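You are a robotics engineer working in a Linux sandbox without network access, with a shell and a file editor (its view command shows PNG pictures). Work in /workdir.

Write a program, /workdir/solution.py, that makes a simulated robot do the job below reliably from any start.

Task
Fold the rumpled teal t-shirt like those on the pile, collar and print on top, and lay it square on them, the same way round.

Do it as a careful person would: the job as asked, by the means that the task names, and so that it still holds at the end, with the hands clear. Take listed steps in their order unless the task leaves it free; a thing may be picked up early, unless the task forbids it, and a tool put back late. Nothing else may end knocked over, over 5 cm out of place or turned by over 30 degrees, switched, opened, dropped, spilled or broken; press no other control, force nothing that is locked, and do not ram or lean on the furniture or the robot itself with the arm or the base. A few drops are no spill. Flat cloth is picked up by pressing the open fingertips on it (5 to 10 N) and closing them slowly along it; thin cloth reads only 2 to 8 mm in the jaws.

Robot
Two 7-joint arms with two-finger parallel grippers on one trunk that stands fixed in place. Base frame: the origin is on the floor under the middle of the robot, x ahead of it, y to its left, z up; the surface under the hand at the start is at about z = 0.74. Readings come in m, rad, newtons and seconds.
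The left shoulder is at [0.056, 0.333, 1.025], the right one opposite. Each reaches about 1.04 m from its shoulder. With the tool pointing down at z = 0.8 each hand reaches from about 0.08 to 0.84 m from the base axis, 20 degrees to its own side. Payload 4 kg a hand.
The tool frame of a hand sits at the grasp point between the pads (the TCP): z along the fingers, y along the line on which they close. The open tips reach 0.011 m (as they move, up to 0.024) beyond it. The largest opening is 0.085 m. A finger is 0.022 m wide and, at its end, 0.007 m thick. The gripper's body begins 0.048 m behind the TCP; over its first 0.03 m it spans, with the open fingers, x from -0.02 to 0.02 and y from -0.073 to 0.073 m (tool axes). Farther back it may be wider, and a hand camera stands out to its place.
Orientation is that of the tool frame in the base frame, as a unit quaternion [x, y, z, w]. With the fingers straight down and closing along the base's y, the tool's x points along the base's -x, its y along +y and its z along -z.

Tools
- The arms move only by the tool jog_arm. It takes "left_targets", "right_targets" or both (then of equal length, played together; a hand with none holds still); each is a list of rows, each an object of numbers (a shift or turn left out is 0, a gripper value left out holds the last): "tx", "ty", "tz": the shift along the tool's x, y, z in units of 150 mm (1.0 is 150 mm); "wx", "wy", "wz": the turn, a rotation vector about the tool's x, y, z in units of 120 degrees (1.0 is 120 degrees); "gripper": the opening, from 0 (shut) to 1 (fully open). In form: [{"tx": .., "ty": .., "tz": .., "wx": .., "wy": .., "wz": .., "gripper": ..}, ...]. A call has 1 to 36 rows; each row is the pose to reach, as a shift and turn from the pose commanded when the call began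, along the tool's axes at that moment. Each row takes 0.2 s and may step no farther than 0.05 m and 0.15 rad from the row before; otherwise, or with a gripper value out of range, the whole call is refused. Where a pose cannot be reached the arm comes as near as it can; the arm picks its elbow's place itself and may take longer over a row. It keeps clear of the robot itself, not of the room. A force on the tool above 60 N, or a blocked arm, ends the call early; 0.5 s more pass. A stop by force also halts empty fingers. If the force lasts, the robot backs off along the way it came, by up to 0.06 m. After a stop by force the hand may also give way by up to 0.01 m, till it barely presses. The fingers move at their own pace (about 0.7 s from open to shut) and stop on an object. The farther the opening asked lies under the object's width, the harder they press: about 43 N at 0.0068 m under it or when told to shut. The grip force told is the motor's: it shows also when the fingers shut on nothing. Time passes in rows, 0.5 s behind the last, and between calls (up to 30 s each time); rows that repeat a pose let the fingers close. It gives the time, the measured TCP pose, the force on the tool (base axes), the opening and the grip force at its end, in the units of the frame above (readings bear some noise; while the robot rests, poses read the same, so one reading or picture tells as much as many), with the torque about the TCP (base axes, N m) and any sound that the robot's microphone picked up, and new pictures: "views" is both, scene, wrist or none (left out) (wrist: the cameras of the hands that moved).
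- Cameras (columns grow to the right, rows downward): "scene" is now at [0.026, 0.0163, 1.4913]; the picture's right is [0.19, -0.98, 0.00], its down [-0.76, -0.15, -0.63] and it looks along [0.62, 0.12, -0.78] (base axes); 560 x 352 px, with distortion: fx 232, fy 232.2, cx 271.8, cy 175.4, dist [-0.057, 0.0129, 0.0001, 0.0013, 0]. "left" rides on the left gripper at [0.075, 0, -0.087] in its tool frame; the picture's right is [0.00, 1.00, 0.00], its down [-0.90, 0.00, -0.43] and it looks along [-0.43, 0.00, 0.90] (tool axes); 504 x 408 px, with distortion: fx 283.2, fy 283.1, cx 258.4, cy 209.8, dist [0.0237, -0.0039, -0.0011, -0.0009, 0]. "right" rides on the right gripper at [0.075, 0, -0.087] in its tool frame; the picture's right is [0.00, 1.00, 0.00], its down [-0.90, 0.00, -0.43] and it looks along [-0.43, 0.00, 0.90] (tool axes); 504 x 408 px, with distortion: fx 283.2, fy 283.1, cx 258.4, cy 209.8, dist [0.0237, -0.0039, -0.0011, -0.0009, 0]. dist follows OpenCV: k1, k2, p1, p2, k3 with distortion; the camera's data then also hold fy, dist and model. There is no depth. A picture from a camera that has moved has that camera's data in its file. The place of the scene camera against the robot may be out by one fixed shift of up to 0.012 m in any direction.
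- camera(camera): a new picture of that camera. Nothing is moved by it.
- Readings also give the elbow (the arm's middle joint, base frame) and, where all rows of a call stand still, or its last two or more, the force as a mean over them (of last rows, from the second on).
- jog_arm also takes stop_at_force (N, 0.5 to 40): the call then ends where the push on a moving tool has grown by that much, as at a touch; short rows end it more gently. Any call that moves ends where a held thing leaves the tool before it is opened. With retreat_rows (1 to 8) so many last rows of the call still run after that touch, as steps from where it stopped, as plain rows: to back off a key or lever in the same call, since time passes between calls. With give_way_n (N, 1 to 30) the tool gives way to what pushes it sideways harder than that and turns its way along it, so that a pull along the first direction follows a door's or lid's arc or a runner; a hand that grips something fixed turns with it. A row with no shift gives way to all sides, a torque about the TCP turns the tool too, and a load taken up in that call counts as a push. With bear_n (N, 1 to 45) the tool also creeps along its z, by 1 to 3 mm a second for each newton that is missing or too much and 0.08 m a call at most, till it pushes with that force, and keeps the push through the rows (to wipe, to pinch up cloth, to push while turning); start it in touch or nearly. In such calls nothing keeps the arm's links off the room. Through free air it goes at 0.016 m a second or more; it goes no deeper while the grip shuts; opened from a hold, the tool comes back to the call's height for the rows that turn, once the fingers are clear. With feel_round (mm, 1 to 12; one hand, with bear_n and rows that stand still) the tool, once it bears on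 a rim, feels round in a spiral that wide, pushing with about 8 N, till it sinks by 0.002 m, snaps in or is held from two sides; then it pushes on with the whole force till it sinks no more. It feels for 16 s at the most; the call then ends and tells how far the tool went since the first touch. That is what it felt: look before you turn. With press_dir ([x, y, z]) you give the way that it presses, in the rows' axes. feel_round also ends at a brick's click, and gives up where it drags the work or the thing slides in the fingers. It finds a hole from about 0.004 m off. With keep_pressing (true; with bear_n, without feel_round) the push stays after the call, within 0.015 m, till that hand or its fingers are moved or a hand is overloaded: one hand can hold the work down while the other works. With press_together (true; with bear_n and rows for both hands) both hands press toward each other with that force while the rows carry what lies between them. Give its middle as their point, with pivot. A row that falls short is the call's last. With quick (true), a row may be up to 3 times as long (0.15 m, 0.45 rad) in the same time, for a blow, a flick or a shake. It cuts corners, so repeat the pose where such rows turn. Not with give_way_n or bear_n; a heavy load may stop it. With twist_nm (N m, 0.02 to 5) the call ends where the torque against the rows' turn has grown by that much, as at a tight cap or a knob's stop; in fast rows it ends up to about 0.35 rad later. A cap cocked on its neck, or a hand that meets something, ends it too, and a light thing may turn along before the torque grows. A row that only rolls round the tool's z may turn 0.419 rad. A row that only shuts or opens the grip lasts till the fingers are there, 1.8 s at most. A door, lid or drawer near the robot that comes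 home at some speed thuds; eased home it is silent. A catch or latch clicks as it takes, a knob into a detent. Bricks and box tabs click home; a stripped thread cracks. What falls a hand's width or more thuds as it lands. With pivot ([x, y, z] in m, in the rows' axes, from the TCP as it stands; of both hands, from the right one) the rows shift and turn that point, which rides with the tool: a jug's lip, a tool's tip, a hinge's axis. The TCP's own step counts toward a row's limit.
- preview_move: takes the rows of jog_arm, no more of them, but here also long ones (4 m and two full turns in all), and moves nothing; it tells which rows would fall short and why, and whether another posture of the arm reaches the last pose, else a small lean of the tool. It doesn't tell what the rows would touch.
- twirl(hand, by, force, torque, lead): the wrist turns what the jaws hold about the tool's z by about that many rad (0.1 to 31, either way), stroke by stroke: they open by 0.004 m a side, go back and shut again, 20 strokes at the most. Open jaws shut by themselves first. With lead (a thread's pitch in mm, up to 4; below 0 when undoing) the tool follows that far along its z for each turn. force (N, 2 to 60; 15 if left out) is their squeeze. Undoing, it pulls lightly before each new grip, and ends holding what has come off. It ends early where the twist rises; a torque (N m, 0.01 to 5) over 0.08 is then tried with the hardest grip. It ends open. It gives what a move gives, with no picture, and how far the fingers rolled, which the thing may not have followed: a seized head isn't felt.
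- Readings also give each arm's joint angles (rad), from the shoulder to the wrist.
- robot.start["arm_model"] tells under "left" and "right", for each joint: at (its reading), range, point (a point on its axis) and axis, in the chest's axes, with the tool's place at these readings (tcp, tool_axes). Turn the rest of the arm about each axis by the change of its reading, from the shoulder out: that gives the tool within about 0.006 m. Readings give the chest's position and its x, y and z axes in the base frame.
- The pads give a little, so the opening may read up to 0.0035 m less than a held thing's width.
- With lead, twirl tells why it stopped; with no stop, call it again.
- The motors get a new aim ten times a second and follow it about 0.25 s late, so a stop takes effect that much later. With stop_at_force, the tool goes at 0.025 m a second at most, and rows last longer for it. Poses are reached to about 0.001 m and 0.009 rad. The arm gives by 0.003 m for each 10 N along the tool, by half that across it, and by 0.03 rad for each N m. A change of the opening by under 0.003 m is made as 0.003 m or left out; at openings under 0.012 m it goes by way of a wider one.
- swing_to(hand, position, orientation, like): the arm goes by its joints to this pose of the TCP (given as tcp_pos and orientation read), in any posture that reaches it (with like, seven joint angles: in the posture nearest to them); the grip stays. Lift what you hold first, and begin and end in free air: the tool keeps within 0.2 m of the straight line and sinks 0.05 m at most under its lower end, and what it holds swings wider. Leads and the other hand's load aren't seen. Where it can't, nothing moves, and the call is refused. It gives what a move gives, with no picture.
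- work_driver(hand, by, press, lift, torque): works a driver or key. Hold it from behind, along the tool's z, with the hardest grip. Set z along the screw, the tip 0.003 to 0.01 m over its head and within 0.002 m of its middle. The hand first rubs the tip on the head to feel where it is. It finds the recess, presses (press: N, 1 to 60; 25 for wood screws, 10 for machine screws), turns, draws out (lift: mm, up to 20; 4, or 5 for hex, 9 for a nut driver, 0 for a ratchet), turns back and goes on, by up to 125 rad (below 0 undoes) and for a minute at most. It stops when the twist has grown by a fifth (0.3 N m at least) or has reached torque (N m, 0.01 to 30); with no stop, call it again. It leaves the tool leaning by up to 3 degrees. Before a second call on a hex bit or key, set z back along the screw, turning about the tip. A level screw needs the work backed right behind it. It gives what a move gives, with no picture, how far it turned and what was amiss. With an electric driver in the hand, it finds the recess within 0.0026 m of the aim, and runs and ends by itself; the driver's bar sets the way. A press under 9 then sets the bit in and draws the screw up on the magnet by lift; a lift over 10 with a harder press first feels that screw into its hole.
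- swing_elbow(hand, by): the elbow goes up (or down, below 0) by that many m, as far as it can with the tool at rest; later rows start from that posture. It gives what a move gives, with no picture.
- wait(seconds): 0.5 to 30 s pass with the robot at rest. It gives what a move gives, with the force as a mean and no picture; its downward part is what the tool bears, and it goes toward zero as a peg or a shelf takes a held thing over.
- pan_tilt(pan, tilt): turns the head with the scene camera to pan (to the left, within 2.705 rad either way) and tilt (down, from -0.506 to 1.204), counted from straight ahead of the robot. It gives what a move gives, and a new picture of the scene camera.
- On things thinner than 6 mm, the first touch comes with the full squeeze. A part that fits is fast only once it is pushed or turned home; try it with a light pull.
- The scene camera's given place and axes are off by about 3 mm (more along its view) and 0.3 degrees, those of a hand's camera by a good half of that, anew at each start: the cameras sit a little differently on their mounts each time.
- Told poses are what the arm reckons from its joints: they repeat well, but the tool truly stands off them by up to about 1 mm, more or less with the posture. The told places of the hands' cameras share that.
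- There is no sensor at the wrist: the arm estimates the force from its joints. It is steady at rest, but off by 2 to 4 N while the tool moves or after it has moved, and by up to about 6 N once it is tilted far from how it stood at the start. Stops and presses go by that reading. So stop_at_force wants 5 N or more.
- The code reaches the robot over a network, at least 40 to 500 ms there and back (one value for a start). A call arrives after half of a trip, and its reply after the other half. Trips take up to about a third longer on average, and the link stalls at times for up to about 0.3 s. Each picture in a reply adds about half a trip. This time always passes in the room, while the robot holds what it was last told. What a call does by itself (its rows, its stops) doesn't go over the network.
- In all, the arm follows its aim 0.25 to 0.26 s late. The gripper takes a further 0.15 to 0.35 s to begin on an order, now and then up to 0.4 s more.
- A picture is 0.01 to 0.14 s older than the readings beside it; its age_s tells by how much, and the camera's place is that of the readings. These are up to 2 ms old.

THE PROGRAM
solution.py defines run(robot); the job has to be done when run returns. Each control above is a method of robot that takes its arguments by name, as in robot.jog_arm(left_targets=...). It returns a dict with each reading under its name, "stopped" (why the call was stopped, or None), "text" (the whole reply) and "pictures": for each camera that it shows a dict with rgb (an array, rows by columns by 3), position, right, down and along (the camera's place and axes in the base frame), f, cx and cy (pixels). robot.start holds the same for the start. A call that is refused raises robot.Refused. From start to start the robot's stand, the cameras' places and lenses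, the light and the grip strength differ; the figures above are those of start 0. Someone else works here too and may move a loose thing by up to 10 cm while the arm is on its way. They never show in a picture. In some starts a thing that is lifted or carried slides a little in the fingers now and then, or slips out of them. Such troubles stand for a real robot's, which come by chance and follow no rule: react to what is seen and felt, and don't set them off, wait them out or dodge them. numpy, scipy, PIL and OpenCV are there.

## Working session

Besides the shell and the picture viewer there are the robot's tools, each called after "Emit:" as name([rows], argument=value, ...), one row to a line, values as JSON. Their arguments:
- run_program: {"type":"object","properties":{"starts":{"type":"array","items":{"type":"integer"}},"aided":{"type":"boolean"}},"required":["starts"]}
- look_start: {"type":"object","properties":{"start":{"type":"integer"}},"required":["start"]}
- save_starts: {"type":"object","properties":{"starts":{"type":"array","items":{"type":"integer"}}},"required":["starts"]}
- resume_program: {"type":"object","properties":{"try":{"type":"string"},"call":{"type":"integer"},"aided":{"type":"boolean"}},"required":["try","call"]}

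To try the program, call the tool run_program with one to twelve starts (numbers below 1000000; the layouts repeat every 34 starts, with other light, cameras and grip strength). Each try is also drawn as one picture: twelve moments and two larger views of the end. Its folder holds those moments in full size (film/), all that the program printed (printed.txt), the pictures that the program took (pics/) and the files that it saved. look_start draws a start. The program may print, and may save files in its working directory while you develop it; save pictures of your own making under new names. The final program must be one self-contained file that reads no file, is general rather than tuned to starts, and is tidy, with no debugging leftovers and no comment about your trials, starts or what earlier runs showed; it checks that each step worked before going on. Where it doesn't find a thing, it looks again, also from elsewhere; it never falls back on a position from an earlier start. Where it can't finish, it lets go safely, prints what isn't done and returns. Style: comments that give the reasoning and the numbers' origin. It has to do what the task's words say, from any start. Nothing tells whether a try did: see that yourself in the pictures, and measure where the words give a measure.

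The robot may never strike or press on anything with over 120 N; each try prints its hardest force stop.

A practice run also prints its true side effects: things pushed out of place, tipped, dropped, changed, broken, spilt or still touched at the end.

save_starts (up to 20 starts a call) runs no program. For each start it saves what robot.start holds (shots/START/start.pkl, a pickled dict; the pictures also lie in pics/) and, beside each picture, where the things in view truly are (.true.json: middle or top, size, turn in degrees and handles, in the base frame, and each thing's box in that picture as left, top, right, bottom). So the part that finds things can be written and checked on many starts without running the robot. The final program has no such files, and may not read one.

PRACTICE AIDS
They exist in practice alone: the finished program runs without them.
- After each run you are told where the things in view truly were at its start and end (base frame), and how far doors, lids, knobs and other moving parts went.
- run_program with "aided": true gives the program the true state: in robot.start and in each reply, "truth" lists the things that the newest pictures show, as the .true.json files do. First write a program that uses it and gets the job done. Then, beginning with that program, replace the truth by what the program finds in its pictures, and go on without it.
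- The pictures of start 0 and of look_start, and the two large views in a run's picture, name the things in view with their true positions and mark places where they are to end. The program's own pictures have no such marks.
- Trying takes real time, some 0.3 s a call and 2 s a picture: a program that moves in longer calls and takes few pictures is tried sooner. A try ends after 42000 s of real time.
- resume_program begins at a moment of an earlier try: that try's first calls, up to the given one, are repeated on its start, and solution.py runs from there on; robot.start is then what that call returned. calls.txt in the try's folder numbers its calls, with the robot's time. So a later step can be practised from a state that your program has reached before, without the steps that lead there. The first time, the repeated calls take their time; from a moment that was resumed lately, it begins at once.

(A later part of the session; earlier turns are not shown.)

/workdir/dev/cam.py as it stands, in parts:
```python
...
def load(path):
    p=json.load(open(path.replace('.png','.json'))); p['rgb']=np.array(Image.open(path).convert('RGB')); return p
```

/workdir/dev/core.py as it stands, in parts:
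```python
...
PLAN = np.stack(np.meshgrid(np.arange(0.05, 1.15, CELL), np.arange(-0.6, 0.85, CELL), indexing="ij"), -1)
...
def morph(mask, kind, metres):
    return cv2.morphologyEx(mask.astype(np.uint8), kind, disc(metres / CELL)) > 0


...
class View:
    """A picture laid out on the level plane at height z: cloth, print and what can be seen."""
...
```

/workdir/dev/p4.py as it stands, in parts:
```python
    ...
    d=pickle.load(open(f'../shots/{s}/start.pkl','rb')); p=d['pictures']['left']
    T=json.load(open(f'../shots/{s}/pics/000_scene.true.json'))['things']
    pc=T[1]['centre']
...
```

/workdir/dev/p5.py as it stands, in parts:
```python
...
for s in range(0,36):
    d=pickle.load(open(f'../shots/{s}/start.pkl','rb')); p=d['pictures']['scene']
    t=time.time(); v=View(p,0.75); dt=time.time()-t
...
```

View /workdir/dev/t.png

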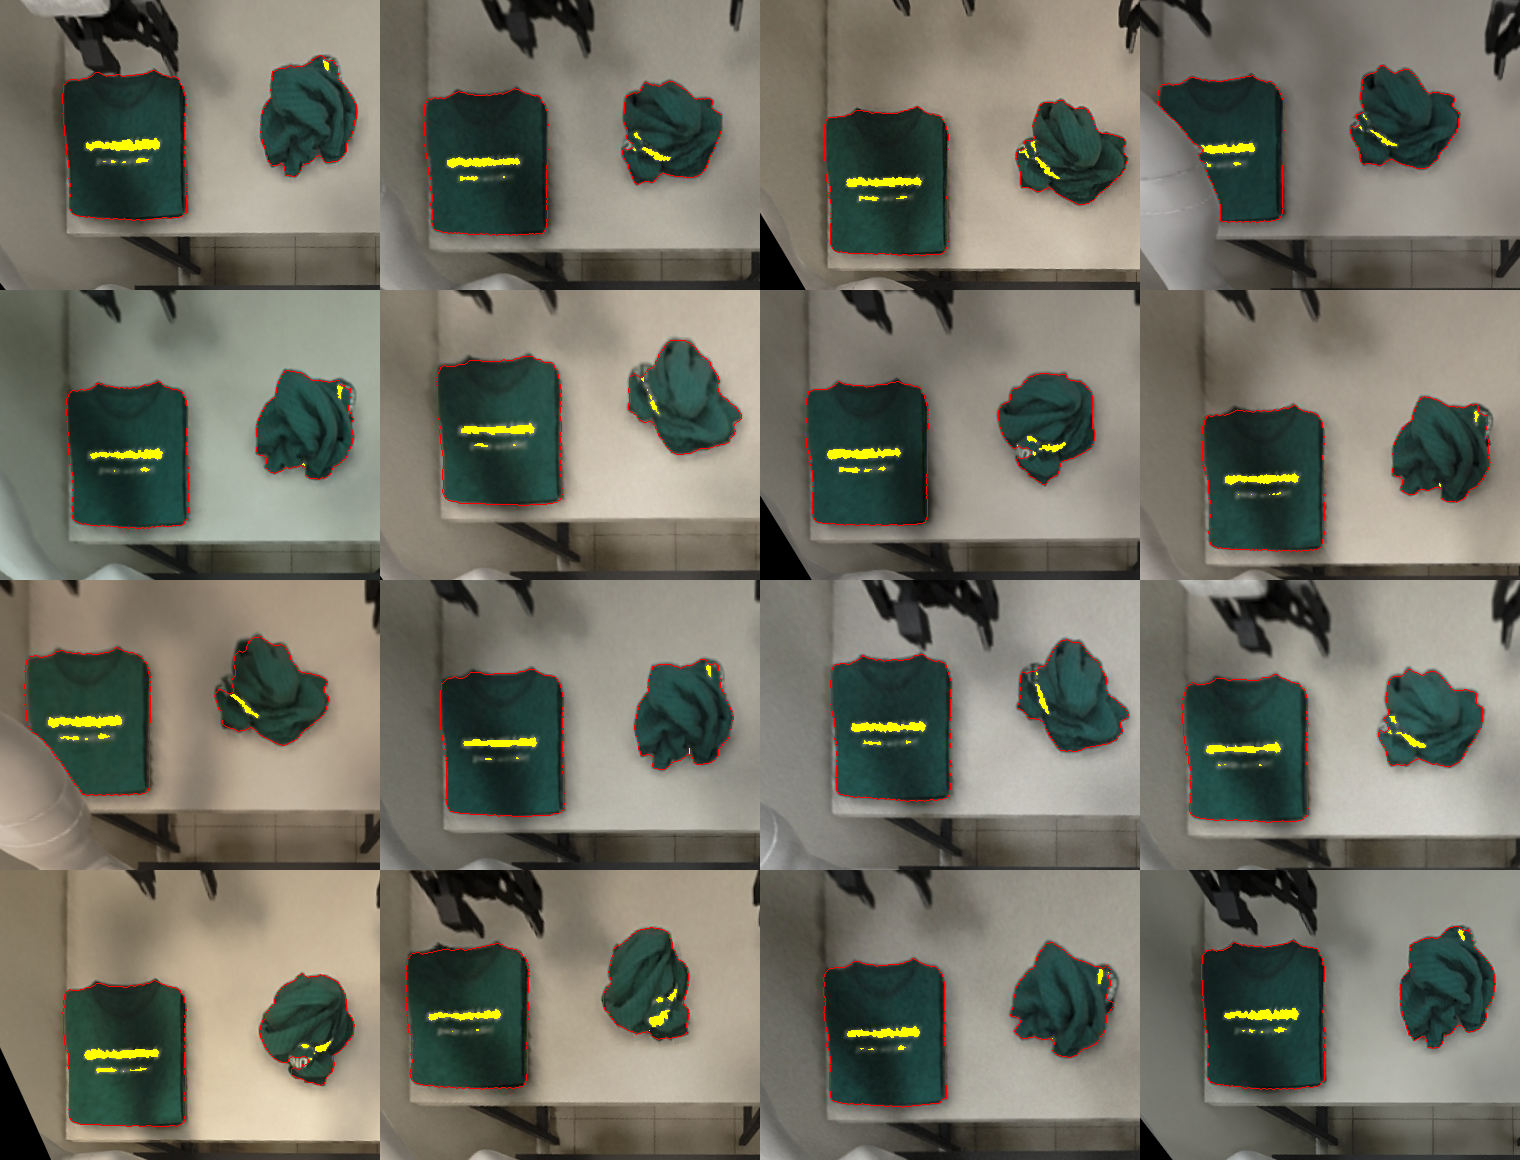

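```bash
cd /workdir; cat dev/e3.py; cut -c1-210 runs/006_start1/printed.txt | head -70; tail -5 runs/006_start1/calls.txt | cut -c1-300
```

```text
def run(robot):
    b=Bot(robot); PI=math.pi
    key=tuple(robot.start['left_tcp_pos'][:2])
    S={(0.4874,0.2415):1,(0.4859,0.2436):3,(0.5,0.2132):4,(0.4851,0.2452):7,(0.4432,0.315):0,(0.5768,0.4833):5}[key]
    log=[]; took=b.took
    def tk(rep,tag=''):
        took(rep,tag); log.append({k:v for k,v in rep.items() if k!='pictures'}|{'tag':tag})
        print('      ',rep.get('left_joint angles'),rep.get('left_elbow'),rep.get('right_joint angles'),rep.get('right_elbow')); pickle.dump(log,open('log.pkl','wb')); return rep
    b.took=tk
    arms={h:Arm(robot.start['arm_model'][h],np.array(robot.start['chest position'])) for h in SH}
    def go(tag,L,R,yl=PI,yr=PI,n=3,**kw):
        for i in range(n):
            a={}
            for h,p,y in(('left',L,yl),('right',R,yr)):
                if p is None: continue
                q=b.cmd[h][0]+(np.array(p)-b.cmd[h][0])/(n-i); y=yaw[h]+(y-yaw[h])/(n-i); yaw[h]=y
                a[h]=(q,natural(h,q,y,0.70))
            try: b.go(**a,tag=tag,**kw)
            except robot.Refused as e: print('REFUSED',tag,e)
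    yaw={'left':PI,'right':PI}
    for h,sg in(('left',1),('right',-1)):
        p=np.array([0.48,sg*0.28,1.02]); R=tool(PI)
        like,e=arms[h].ik([0.0,0.3,0.0,1.5,0,1.3,-1.0],p,R,200); print(h,like.round(3),e)
        try:
            r=b.took(robot.swing_to(hand=h,position=p.tolist(),orientation=Rot.from_matrix(R).as_quat().tolist(),like=like.tolist()),'swing'); b.cmd[h]=b.meas(h)
            if h=='left': print(r['text'])
        except robot.Refused as e: print('REFUSED',e); return
    if S in(1,0):
        go('a',(0.35,0.33,1.0),(0.55,-0.05,0.95)); go('up',None,(0.55,0.15,1.45),n=5); go('lay',None,(0.55,-0.35,0.9),n=5)
        go('l',(0.55,0.28,0.95),None); go('up',(0.7,0.33,1.25),(0.7,-0.33,1.25)); go('lay',(0.33,0.33,0.9),(0.33,-0.33,0.9),n=4)
        go('far',(0.85,0.3,0.9),(0.85,-0.3,0.9),n=4); go('hi',(0.85,0.3,1.35),(0.85,-0.3,1.35),n=4); go('back',(0.48,0.28,1.02),(0.48,-0.28,1.02),n=4)
        r=b.took(robot.swing_elbow(hand='right',by=-0.05),'elb'); b.cmd['right']=b.meas('right')
        go('a',None,(0.55,-0.05,0.95)); go('a',None,(0.48,-0.28,1.02))
    if S in(3,):
        for d in(0.16,0.13,0.11,0.09,0.07,0.05): go('near',(0.5,d,1.0),(0.5,-d,1.0),n=1)
        go('apart',(0.5,0.25,1.0),(0.5,-0.25,1.0),n=1); go('yaw',(0.5,0.25,1.0),(0.5,-0.25,1.0),PI*1.5,PI*0.5,n=2)
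        for d in(0.16,0.13,0.11,0.09,0.07,0.05): go('near out',(0.5,d,1.0),(0.5,-d,1.0),PI*1.5,PI*0.5,n=1)
        go('apart',(0.5,0.25,1.0),(0.5,-0.25,1.0),PI*1.5,PI*0.5,n=1); go('yaw',(0.5,0.25,1.0),(0.5,-0.25,1.0),PI*0.5,PI*1.5,n=4)
        for d in(0.2,0.16,0.13,0.11,0.09): go('near in',(0.5,d,1.0),(0.5,-d,1.0),PI*0.5,PI*1.5,n=1)
    if S in(4,5):
        py=0.466 if S==4 else 0.566; px=0.404 if S==4 else 0.504
        go('a',(0.62,0.2,1.0),(0.36,-0.2,1.0),PI,0.9*PI); go('b',(0.62,0.03,0.98),(0.36,0.03,0.98),PI,0.9*PI,views='scene')
        go('rot',(0.55,0.25,1.2),(0.5,0.0,1.2),PI*1.3,PI*1.3); go('pile',(px+0.186,py+0.10,1.17),(px+0.186,py-0.12,1.17),PI*0.9,PI*1.3,n=4,views='scene')
        go('down',(px-0.17,py+0.10,0.86),(px-0.17,py-0.12,0.86),PI*0.9,PI*1.3,n=4,views='scene')
    if S==7:
        go('a',(0.4,0.3,1.0),(0.4,-0.3,1.0),n=1)
        P={h:[(b.cmd[h][0]+[0.14*min(i,3)-0.14*max(0,min(i-4,3)),0,0],b.cmd[h][1],1.) for i in range(1,9)] for h in SH}
        for h in SH: P[h]=[(b.cmd[h][0]+(p-b.cmd[h][0])*0.7,R,g) for p,R,g in P[h]]
        b.play(P,'quick',quick=True)
        b.go(right=((0.4,-0.3,0.78),None,0.5),tag='dn')
        r=b.go(right=((0.4,-0.3,0.75),),step=0.01,tag='touch',stop_at_force=6); print(r['text'])
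        r=b.play({'right':[(b.cmd['right'][0],b.cmd['right'][1],g) for g in(0.5,0.4,0.3,0.2,0.1,0,0)]},'bear',bear_n=7); print(r['text'])
        b.go(right=((0.4,-0.3,0.80),None,0.5),tag='up')
        b.go(right=((0.4,-0.3,0.772),None,0.5),tag='dn')
        r=b.play({'right':[(b.cmd['right'][0],b.cmd['right'][1],g) for g in(0.5,0.5,0.5,0.4,0.3,0.2,0.1,0,0)]},'bear',bear_n=7); print(r['text'])
        for w in(0.085,0.06,0.045,0.03,0.):
            b.go(right=((0.4,-0.3,0.78),None,w/0.085),tag='up',hold=2)
            b.go(right=((0.4,-0.3,0.74+tip(w)-0.001),),tag=f'press {w}',step=0.01)
        b.go(right=((0.4,-0.3,0.8),None,1.),tag='up')
        print(robot.preview_move(right_targets=[dict(tz=-1.),dict(tz=-4.)])['text'])
left [-0.036  0.31  -0.205  1.581  0.066  1.257 -0.18 ] 0.00011423988145841727
[9.3 | 20] swing L[0.4802, 0.2801, 1.0199] F[1.2, -1.4, 1.3] o0.0851 R[0.5267, -0.1338, 0.9871] F[-0.1, 0.1, -0.7] o0.0851 
       [-0.014, 0.305, -0.175, 1.583, 0.056, 1.255, -0.168] [0.186, 0.337, 1.4261] [0.066, 0.579, -0.571, 1.351, 0.311, 1.299, 2.496] [0.2879, -0.321, 1.379]
clock: 9.3
left_tcp_pos: [0.4802, 0.2801, 1.0199]
left_orientation: [1.0, -0.002, 0.001, -0.001]
left_wrist_force: [1.2, -1.4, 1.3]
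left_torque: [0.3, 0.22, 0.01]
left_opening: 0.0851
left_grasp_force: 0.1
left_joint angles: [-0.014, 0.305, -0.175, 1.583, 0.056, 1.255, -0.168]
left_elbow: [0.186, 0.337, 1.4261]
right_tcp_pos: [0.5267, -0.1338, 0.9871]
right_orientation: [0.001, 1.0, 0.001, 0.001]
right_wrist_force: [-0.1, 0.1, -0.7]
right_torque: [-0.04, -0.01, 0.02]
right_opening: 0.0851
right_grasp_force: 0.1
right_joint angles: [0.066, 0.579, -0.571, 1.351, 0.311, 1.299, 2.496]
right_elbow: [0.2879, -0.321, 1.379]
chest position: [0.0, -0.0001, 1.025]
chest axes: [[1.0, 0.0, 0.0], [0.0, 1.0, 0.0], [0.0, 0.0, 1.0]]
head pan, tilt: [0.094, 0.951]
right [-0.036  0.31  -0.205  1.581  0.066  1.257 -0.181] 0.000113898096199032
[18.0 | 40] swing L[0.4802, 0.2801, 1.0198] F[1.0, -1.4, 1.3] o0.0851 R[0.4806, -0.2801, 1.0203] F[-0.9, -0.8, -0.2] o0.0851 
       [-0.014, 0.307, -0.175, 1.585, 0.056, 1.255, -0.168] [0.186, 0.337, 1.4261] [-0.024, 0.311, -0.192, 1.578, 0.063, 1.26, -0.178] [0.1869, -0.339, 1.426]
[20.0 | 45] a L[0.4374, 0.2969, 1.0135] F[-0.8, -0.9, 1.1] o0.0851 R[0.503, -0.2049, 0.9965] F[-1.1, -2.6, 0.1] o0.0851 
       [-0.054, 0.215, -0.168, 1.728, 0.037, 1.206, -0.127] [0.148, 0.3398, 1.4362] [0.129, 0.415, -0.213, 1.506, 0.091, 1.232, -0.356] [0.2279, -0.314, 1.4101]
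[22.0 | 49] a L[0.3931, 0.3118, 1.0069] F[-2.2, 0.1, 0.5] o0.0851 R[0.5262, -0.1271, 0.9733] F[0.3, 0.7, 0.2] o0.0851 
       [-0.091, 0.117, -0.157, 1.869, 0.019, 1.161, -0.075] [0.1082, 0.34, 1.4431] [0.276, 0.539, -0.215, 1.381, 0.113, 1.23, -0.497] [0.2691, -0.2771, 1.3861]
[23.5 | 52] a L[0.3497, 0.3288, 1.0] F[-0.2, -0.3, 1.1] o0.0851 R[0.5484, -0.0501, 0.9498] F[-2.4, -2.4, -0.4] o0.0851 
       [-0.133, 0.021, -0.133, 1.998, 0.002, 1.126, -0.005] [0.067, 0.336, 1.445] [0.414, 0.688, -0.201, 1.194, 0.131, 1.272, -0.607] [0.3058, -0.2281, 1.351]
[25.7 | 58] up L[0.35, 0.3283, 0.9999] F[-0.1, -0.5, 0.9] o0.0851 R[0.5487, -0.0101, 1.0501] F[0.1, 0.5, 2.2] o0.0851 
       [-0.131, 0.023, -0.134, 1.997, 0.002, 1.127, -0.007] [0.068, 0.3371, 1.445] [0.499, 0.705, -0.192, 0.836, 0.122, 1.607, -0.641] [0.3011, -0.205, 1.3462]
[27.1 | 61] up L[0.3501, 0.3283, 0.9999] F[-1.0, -0.4, 0.7] o0.0851 R[0.5491, 0.0299, 1.1502] F[0.6, -0.3, 1.1] o0.0851 
       [-0.131, 0.023, -0.134, 1.997, 0.002, 1.127, -0.007] [0.0681, 0.3361, 1.445] [0.565, 0.621, -0.188, 0.681, 0.127, 1.642, -0.686] [0.2692, -0.204, 1.3669]
[28.6 | 64] up L[0.3501, 0.3284, 0.9998] F[-0.5, -1.7, 1.2] o0.0851 R[0.5481, 0.0701, 1.2504] F[-2.5, 1.7, -0.2] o0.0851 
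       [-0.131, 0.023, -0.134, 1.997, 0.002, 1.127, -0.007] [0.0679, 0.337, 1.4449] [0.604, 0.483, -0.195, 0.691, 0.127, 1.47, -0.735] [0.2229, -0.224, 1.398]
[30.2 | 69] up L[0.35, 0.3284, 0.9998] F[-0.4, -1.9, 0.9] o0.0851 R[0.5481, 0.1092, 1.3505] F[1.2, 1.3, -1.3] o0.0851 
       [-0.131, 0.023, -0.134, 1.997, 0.002, 1.127, -0.007] [0.068, 0.3358, 1.4449] [0.641, 0.393, -0.201, 0.686, 0.131, 1.265, -0.782] [0.191, -0.2389, 1.4139]
[31.7 | 73] up L[0.3501, 0.3284, 0.9998] F[-0.4, -2.1, 0.8] o0.0851 R[0.5482, 0.1501, 1.4499] F[1.5, 1.0, -3.5] o0.0851 
       [-0.131, 0.023, -0.134, 1.997, 0.002, 1.127, -0.007] [0.068, 0.3358, 1.4449] [0.672, 0.344, -0.209, 0.684, 0.131, 1.004, -0.824] [0.173, -0.2469, 1.4207]
[33.5 | 77] lay L[0.3501, 0.3283, 0.9999] F[-0.9, -1.9, 0.7] o0.0851 R[0.5493, 0.0486, 1.3399] F[-2.6, 1.5, -0.2] o0.0851 
       [-0.131, 0.023, -0.134, 1.997, 0.002, 1.127, -0.007] [0.068, 0.3358, 1.4449] [0.562, 0.367, -0.19, 0.682, 0.101, 1.398, -0.691] [0.1889, -0.2548, 1.418]
[35.2 | 81] lay L[0.3499, 0.3284, 0.9999] F[-1.7, -1.2, 1.5] o0.0851 R[0.5481, -0.0509, 1.2306] F[-1.5, 2.0, 0.6] o0.0851 
       [-0.131, 0.023, -0.134, 1.997, 0.002, 1.127, -0.007] [0.068, 0.3358, 1.4449] [0.426, 0.476, -0.216, 0.682, 0.119, 1.709, -0.565] [0.237, -0.2558, 1.3991]
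[36.9 | 85] lay L[0.3499, 0.3283, 0.9999] F[-1.0, -2.1, 2.1] o0.0851 R[0.5496, -0.15, 1.1198] F[1.2, -1.3, 1.9] o0.0851 
       [-0.131, 0.023, -0.134, 1.997, 0.002, 1.127, -0.007] [0.068, 0.337, 1.4449] [0.255, 0.531, -0.194, 0.92, 0.094, 1.696, -0.405] [0.2661, -0.2821, 1.3879]
[39.3 | 91] lay L[0.35, 0.3284, 0.9999] F[-0.8, -1.9, 2.0] o0.0851 R[0.5496, -0.2488, 1.0097] F[-0.3, 0.7, 0.4] o0.0851 
       [-0.131, 0.023, -0.134, 1.997, 0.002, 1.127, -0.007] [0.0679, 0.3361, 1.4449] [0.054, 0.482, -0.173, 1.351, 0.082, 1.312, -0.225] [0.2543, -0.3249, 1.398]
[41.0 | 95] lay L[0.35, 0.3284, 0.9999] F[-0.9, -1.7, 1.8] o0.0851 R[0.5497, -0.349, 0.8994] F[0.8, -1.1, -0.2] o0.0851 
       [-0.131, 0.023, -0.134, 1.997, 0.002, 1.127, -0.007] [0.0681, 0.3368, 1.4451] [-0.134, 0.574, -0.141, 1.574, 0.087, 0.998, -0.03] [0.2849, -0.3658, 1.378]
[43.0 | 100] l L[0.4162, 0.3135, 0.9838] F[0.4, 0.5, 1.5] o0.0851 R[0.5496, -0.3487, 0.8997] F[0.7, -1.5, -0.6] o0.0851 
       [-0.086, 0.194, -0.15, 1.857, 0.031, 1.096, -0.08] [0.1401, 0.3421, 1.4379] [-0.131, 0.572, -0.141, 1.576, 0.089, 0.997, -0.031] [0.285, -0.365, 1.379]
[44.2 | 103] l L[0.483, 0.2967, 0.9663] F[-0.5, 0.7, 1.8] o0.0851 R[0.5495, -0.3488, 0.8998] F[0.1, -2.3, 0.5] o0.0851 
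       [-0.033, 0.363, -0.147, 1.682, 0.058, 1.107, -0.134] [0.2081, 0.3401, 1.4179] [-0.131, 0.572, -0.14, 1.576, 0.091, 0.997, -0.031] [0.284, -0.3649, 1.379]
[45.5 | 106] l L[0.5495, 0.2801, 0.9505] F[-1.7, -0.3, 1.7] o0.0851 R[0.5495, -0.3487, 0.8998] F[-0.6, -2.7, 1.0] o0.0851 
       [-0.005, 0.527, -0.164, 1.477, 0.089, 1.152, -0.176] [0.27, 0.3369, 1.3889] [-0.131, 0.572, -0.14, 1.576, 0.091, 0.997, -0.031] [0.285, -0.365, 1.3792]
[47.0 | 109] up L[0.5988, 0.2974, 1.0498] F[-1.8, 0.0, 1.8] o0.0851 R[0.5993, -0.3423, 1.0166] F[-0.1, -0.6, -0.1] o0.0851 
       [-0.019, 0.578, -0.15, 1.058, 0.08, 1.515, -0.115] [0.2891, 0.3401, 1.378] [-0.098, 0.581, -0.136, 1.159, 0.075, 1.405, -0.024] [0.2889, -0.3579, 1.3768]
[49.2 | 114] up L[0.6503, 0.3134, 1.1494] F[-1.4, -1.4, 2.7] o0.0851 R[0.6498, -0.3362, 1.1336] F[-0.5, 0.9, -0.8] o0.0851 
       [-0.021, 0.63, -0.133, 0.653, 0.086, 1.723, -0.066] [0.3071, 0.341, 1.3648] [-0.061, 0.637, -0.124, 0.689, 0.075, 1.7, -0.017] [0.309, -0.3499, 1.3639]
[50.8 | 118] up L[0.7001, 0.3308, 1.2488] F[1.0, -0.2, 1.9] o0.0851 R[0.699, -0.3299, 1.2503] F[-0.9, -0.6, -1.3] o0.0851 
       [-0.063, 0.497, -0.136, 0.674, 0.08, 1.459, -0.031] [0.2591, 0.3482, 1.3951] [-0.058, 0.487, -0.126, 0.689, 0.075, 1.447, -0.024] [0.2561, -0.3469, 1.3971]
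[52.7 | 122] lay L[0.6075, 0.3301, 1.1625] F[-1.2, -0.9, 0.3] o0.0851 R[0.6066, -0.3296, 1.1626] F[-1.4, -0.2, 2.0] o0.0851 
       [-0.052, 0.581, -0.126, 0.689, 0.07, 1.815, -0.035] [0.2902, 0.348, 1.3771] [-0.045, 0.576, -0.117, 0.696, 0.068, 1.812, -0.028] [0.2881, -0.3463, 1.3781]
[55.0 | 127] lay L[0.5149, 0.33, 1.0752] F[-1.8, -0.5, 2.1] o0.0851 R[0.5148, -0.3299, 1.0748] F[0.3, -1.1, 1.6] o0.0851 
       [-0.099, 0.353, -0.143, 1.335, 0.049, 1.457, -0.044] [0.2031, 0.3499, 1.4199] [-0.122, 0.353, -0.175, 1.339, 0.058, 1.454, -0.045] [0.2021, -0.3529, 1.4199]
[56.5 | 131] lay L[0.4218, 0.3289, 0.9875] F[-1.2, -0.1, 1.4] o0.0851 R[0.4224, -0.3299, 0.9869] F[0.8, -1.9, 1.0] o0.0851 
       [-0.127, 0.197, -0.15, 1.84, 0.031, 1.105, -0.037] [0.14, 0.346, 1.4381] [-0.155, 0.199, -0.18, 1.841, 0.037, 1.1, -0.033] [0.14, -0.348, 1.437]
40 85.7 s jog_arm
41 86.9 s jog_arm
42 88.9 s jog_arm
43 90.2 s jog_arm
44 91.5 s jog_arm
```

```bash
cd /workdir/dev; cat > p6.py <<'E'
import pickle,json,numpy as np,cv2,time
from PIL import Image
from core import *
ims=[]
def edge(grey,seen,start,axis,sign,band):
    step=np.log(grey+5); step=np.roll(step,-2*sign,axis)-np.roll(step,2*sign,axis)
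    ok=morph(seen,cv2.MORPH_ERODE,0.01)&(np.abs(PLAN[...,1-axis]-start[1-axis])<band)
    prof=np.ma.median(np.ma.array(np.abs(step),mask=~ok),axis=1-axis).filled(0)*(ok.sum(1-axis)>30)
    c=PLAN[:,0,0] if axis==0 else PLAN[0,:,1]
    return c,prof*((c-start[axis])*sign>0.1)
for s in range(0,36):
    d=pickle.load(open(f'../shots/{s}/start.pkl','rb')); p=d['pictures']['scene']
    T=json.load(open(f'../shots/{s}/pics/000_scene.true.json'))['things']; pc=T[1]['centre']; c=T[0]['centre']
    v=View(p,0.74); g=cv2.remap(p['rgb'].astype(np.float32).mean(2),v.where,None,cv2.INTER_LINEAR)
    out=[]
    for axis,sign,true in((0,-1,pc[0]-0.204),(1,-1,pc[1]-0.826),(0,1,pc[0]+0.546)):
        cc,pr=edge(g,v.seen&~morph(v.cloth,cv2.MORPH_DILATE,0.02),c,axis,sign,0.22)
        near=np.abs(cc-true)<0.03; before=(cc-true)*sign<-0.03
        out.append(f'{cc[np.argmax(pr*near)]-true:+.3f} pk {pr[near].max():.2f} before {pr[before].max():.2f}')
    if s%2==0: print(s,' | '.join(out))
E
python3 p6.py
```

```text
0 -0.010 pk 0.37 before 0.01 | -0.015 pk 0.50 before 0.03 | -0.022 pk 0.11 before 0.04
2 -0.004 pk 0.40 before 0.01 | -0.005 pk 0.54 before 0.01 | +0.001 pk 0.16 before 0.02
4 +0.005 pk 0.74 before 0.02 | -0.008 pk 0.58 before 0.01 | +0.000 pk 0.22 before 0.02
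6 -0.001 pk 0.45 before 0.01 | -0.003 pk 0.54 before 0.01 | -0.016 pk 0.16 before 0.03
8 +0.004 pk 0.48 before 0.01 | -0.008 pk 0.46 before 0.02 | -0.001 pk 0.17 before 0.03
10 +0.004 pk 0.36 before 0.01 | -0.015 pk 0.43 before 0.01 | +0.001 pk 0.10 before 0.02
12 -0.010 pk 0.36 before 0.01 | -0.013 pk 0.53 before 0.01 | -0.022 pk 0.12 before 0.03
14 -0.002 pk 0.88 before 0.01 | -0.000 pk 0.67 before 0.01 | -0.010 pk 0.21 before 0.04
16 +0.004 pk 0.48 before 0.01 | -0.000 pk 0.51 before 0.02 | +0.001 pk 0.12 before 0.02
18 -0.020 pk 0.59 before 0.01 | +0.002 pk 0.53 before 0.01 | -0.027 pk 0.14 before 0.08
20 +0.004 pk 0.40 before 0.02 | -0.008 pk 0.60 before 0.02 | -0.004 pk 0.13 before 0.04
22 -0.004 pk 0.75 before 0.02 | -0.005 pk 0.59 before 0.01 | -0.016 pk 0.17 before 0.02
24 -0.010 pk 0.76 before 0.02 | -0.013 pk 0.60 before 0.01 | -0.012 pk 0.18 before 0.03
26 -0.010 pk 0.83 before 0.02 | +0.002 pk 0.66 before 0.01 | -0.012 pk 0.17 before 0.03
28 +0.006 pk 0.87 before 0.02 | -0.003 pk 0.70 before 0.01 | +0.001 pk 0.16 before 0.02
30 -0.006 pk 0.83 before 0.02 | -0.005 pk 0.42 before 0.01 | -0.006 pk 0.20 before 0.03
32 -0.011 pk 0.77 before 0.02 | -0.000 pk 0.46 before 0.01 | -0.019 pk 0.15 before 0.03
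34 +0.005 pk 0.39 before 0.01 | -0.003 pk 0.50 before 0.02 | +0.003 pk 0.11 before 0.02
```

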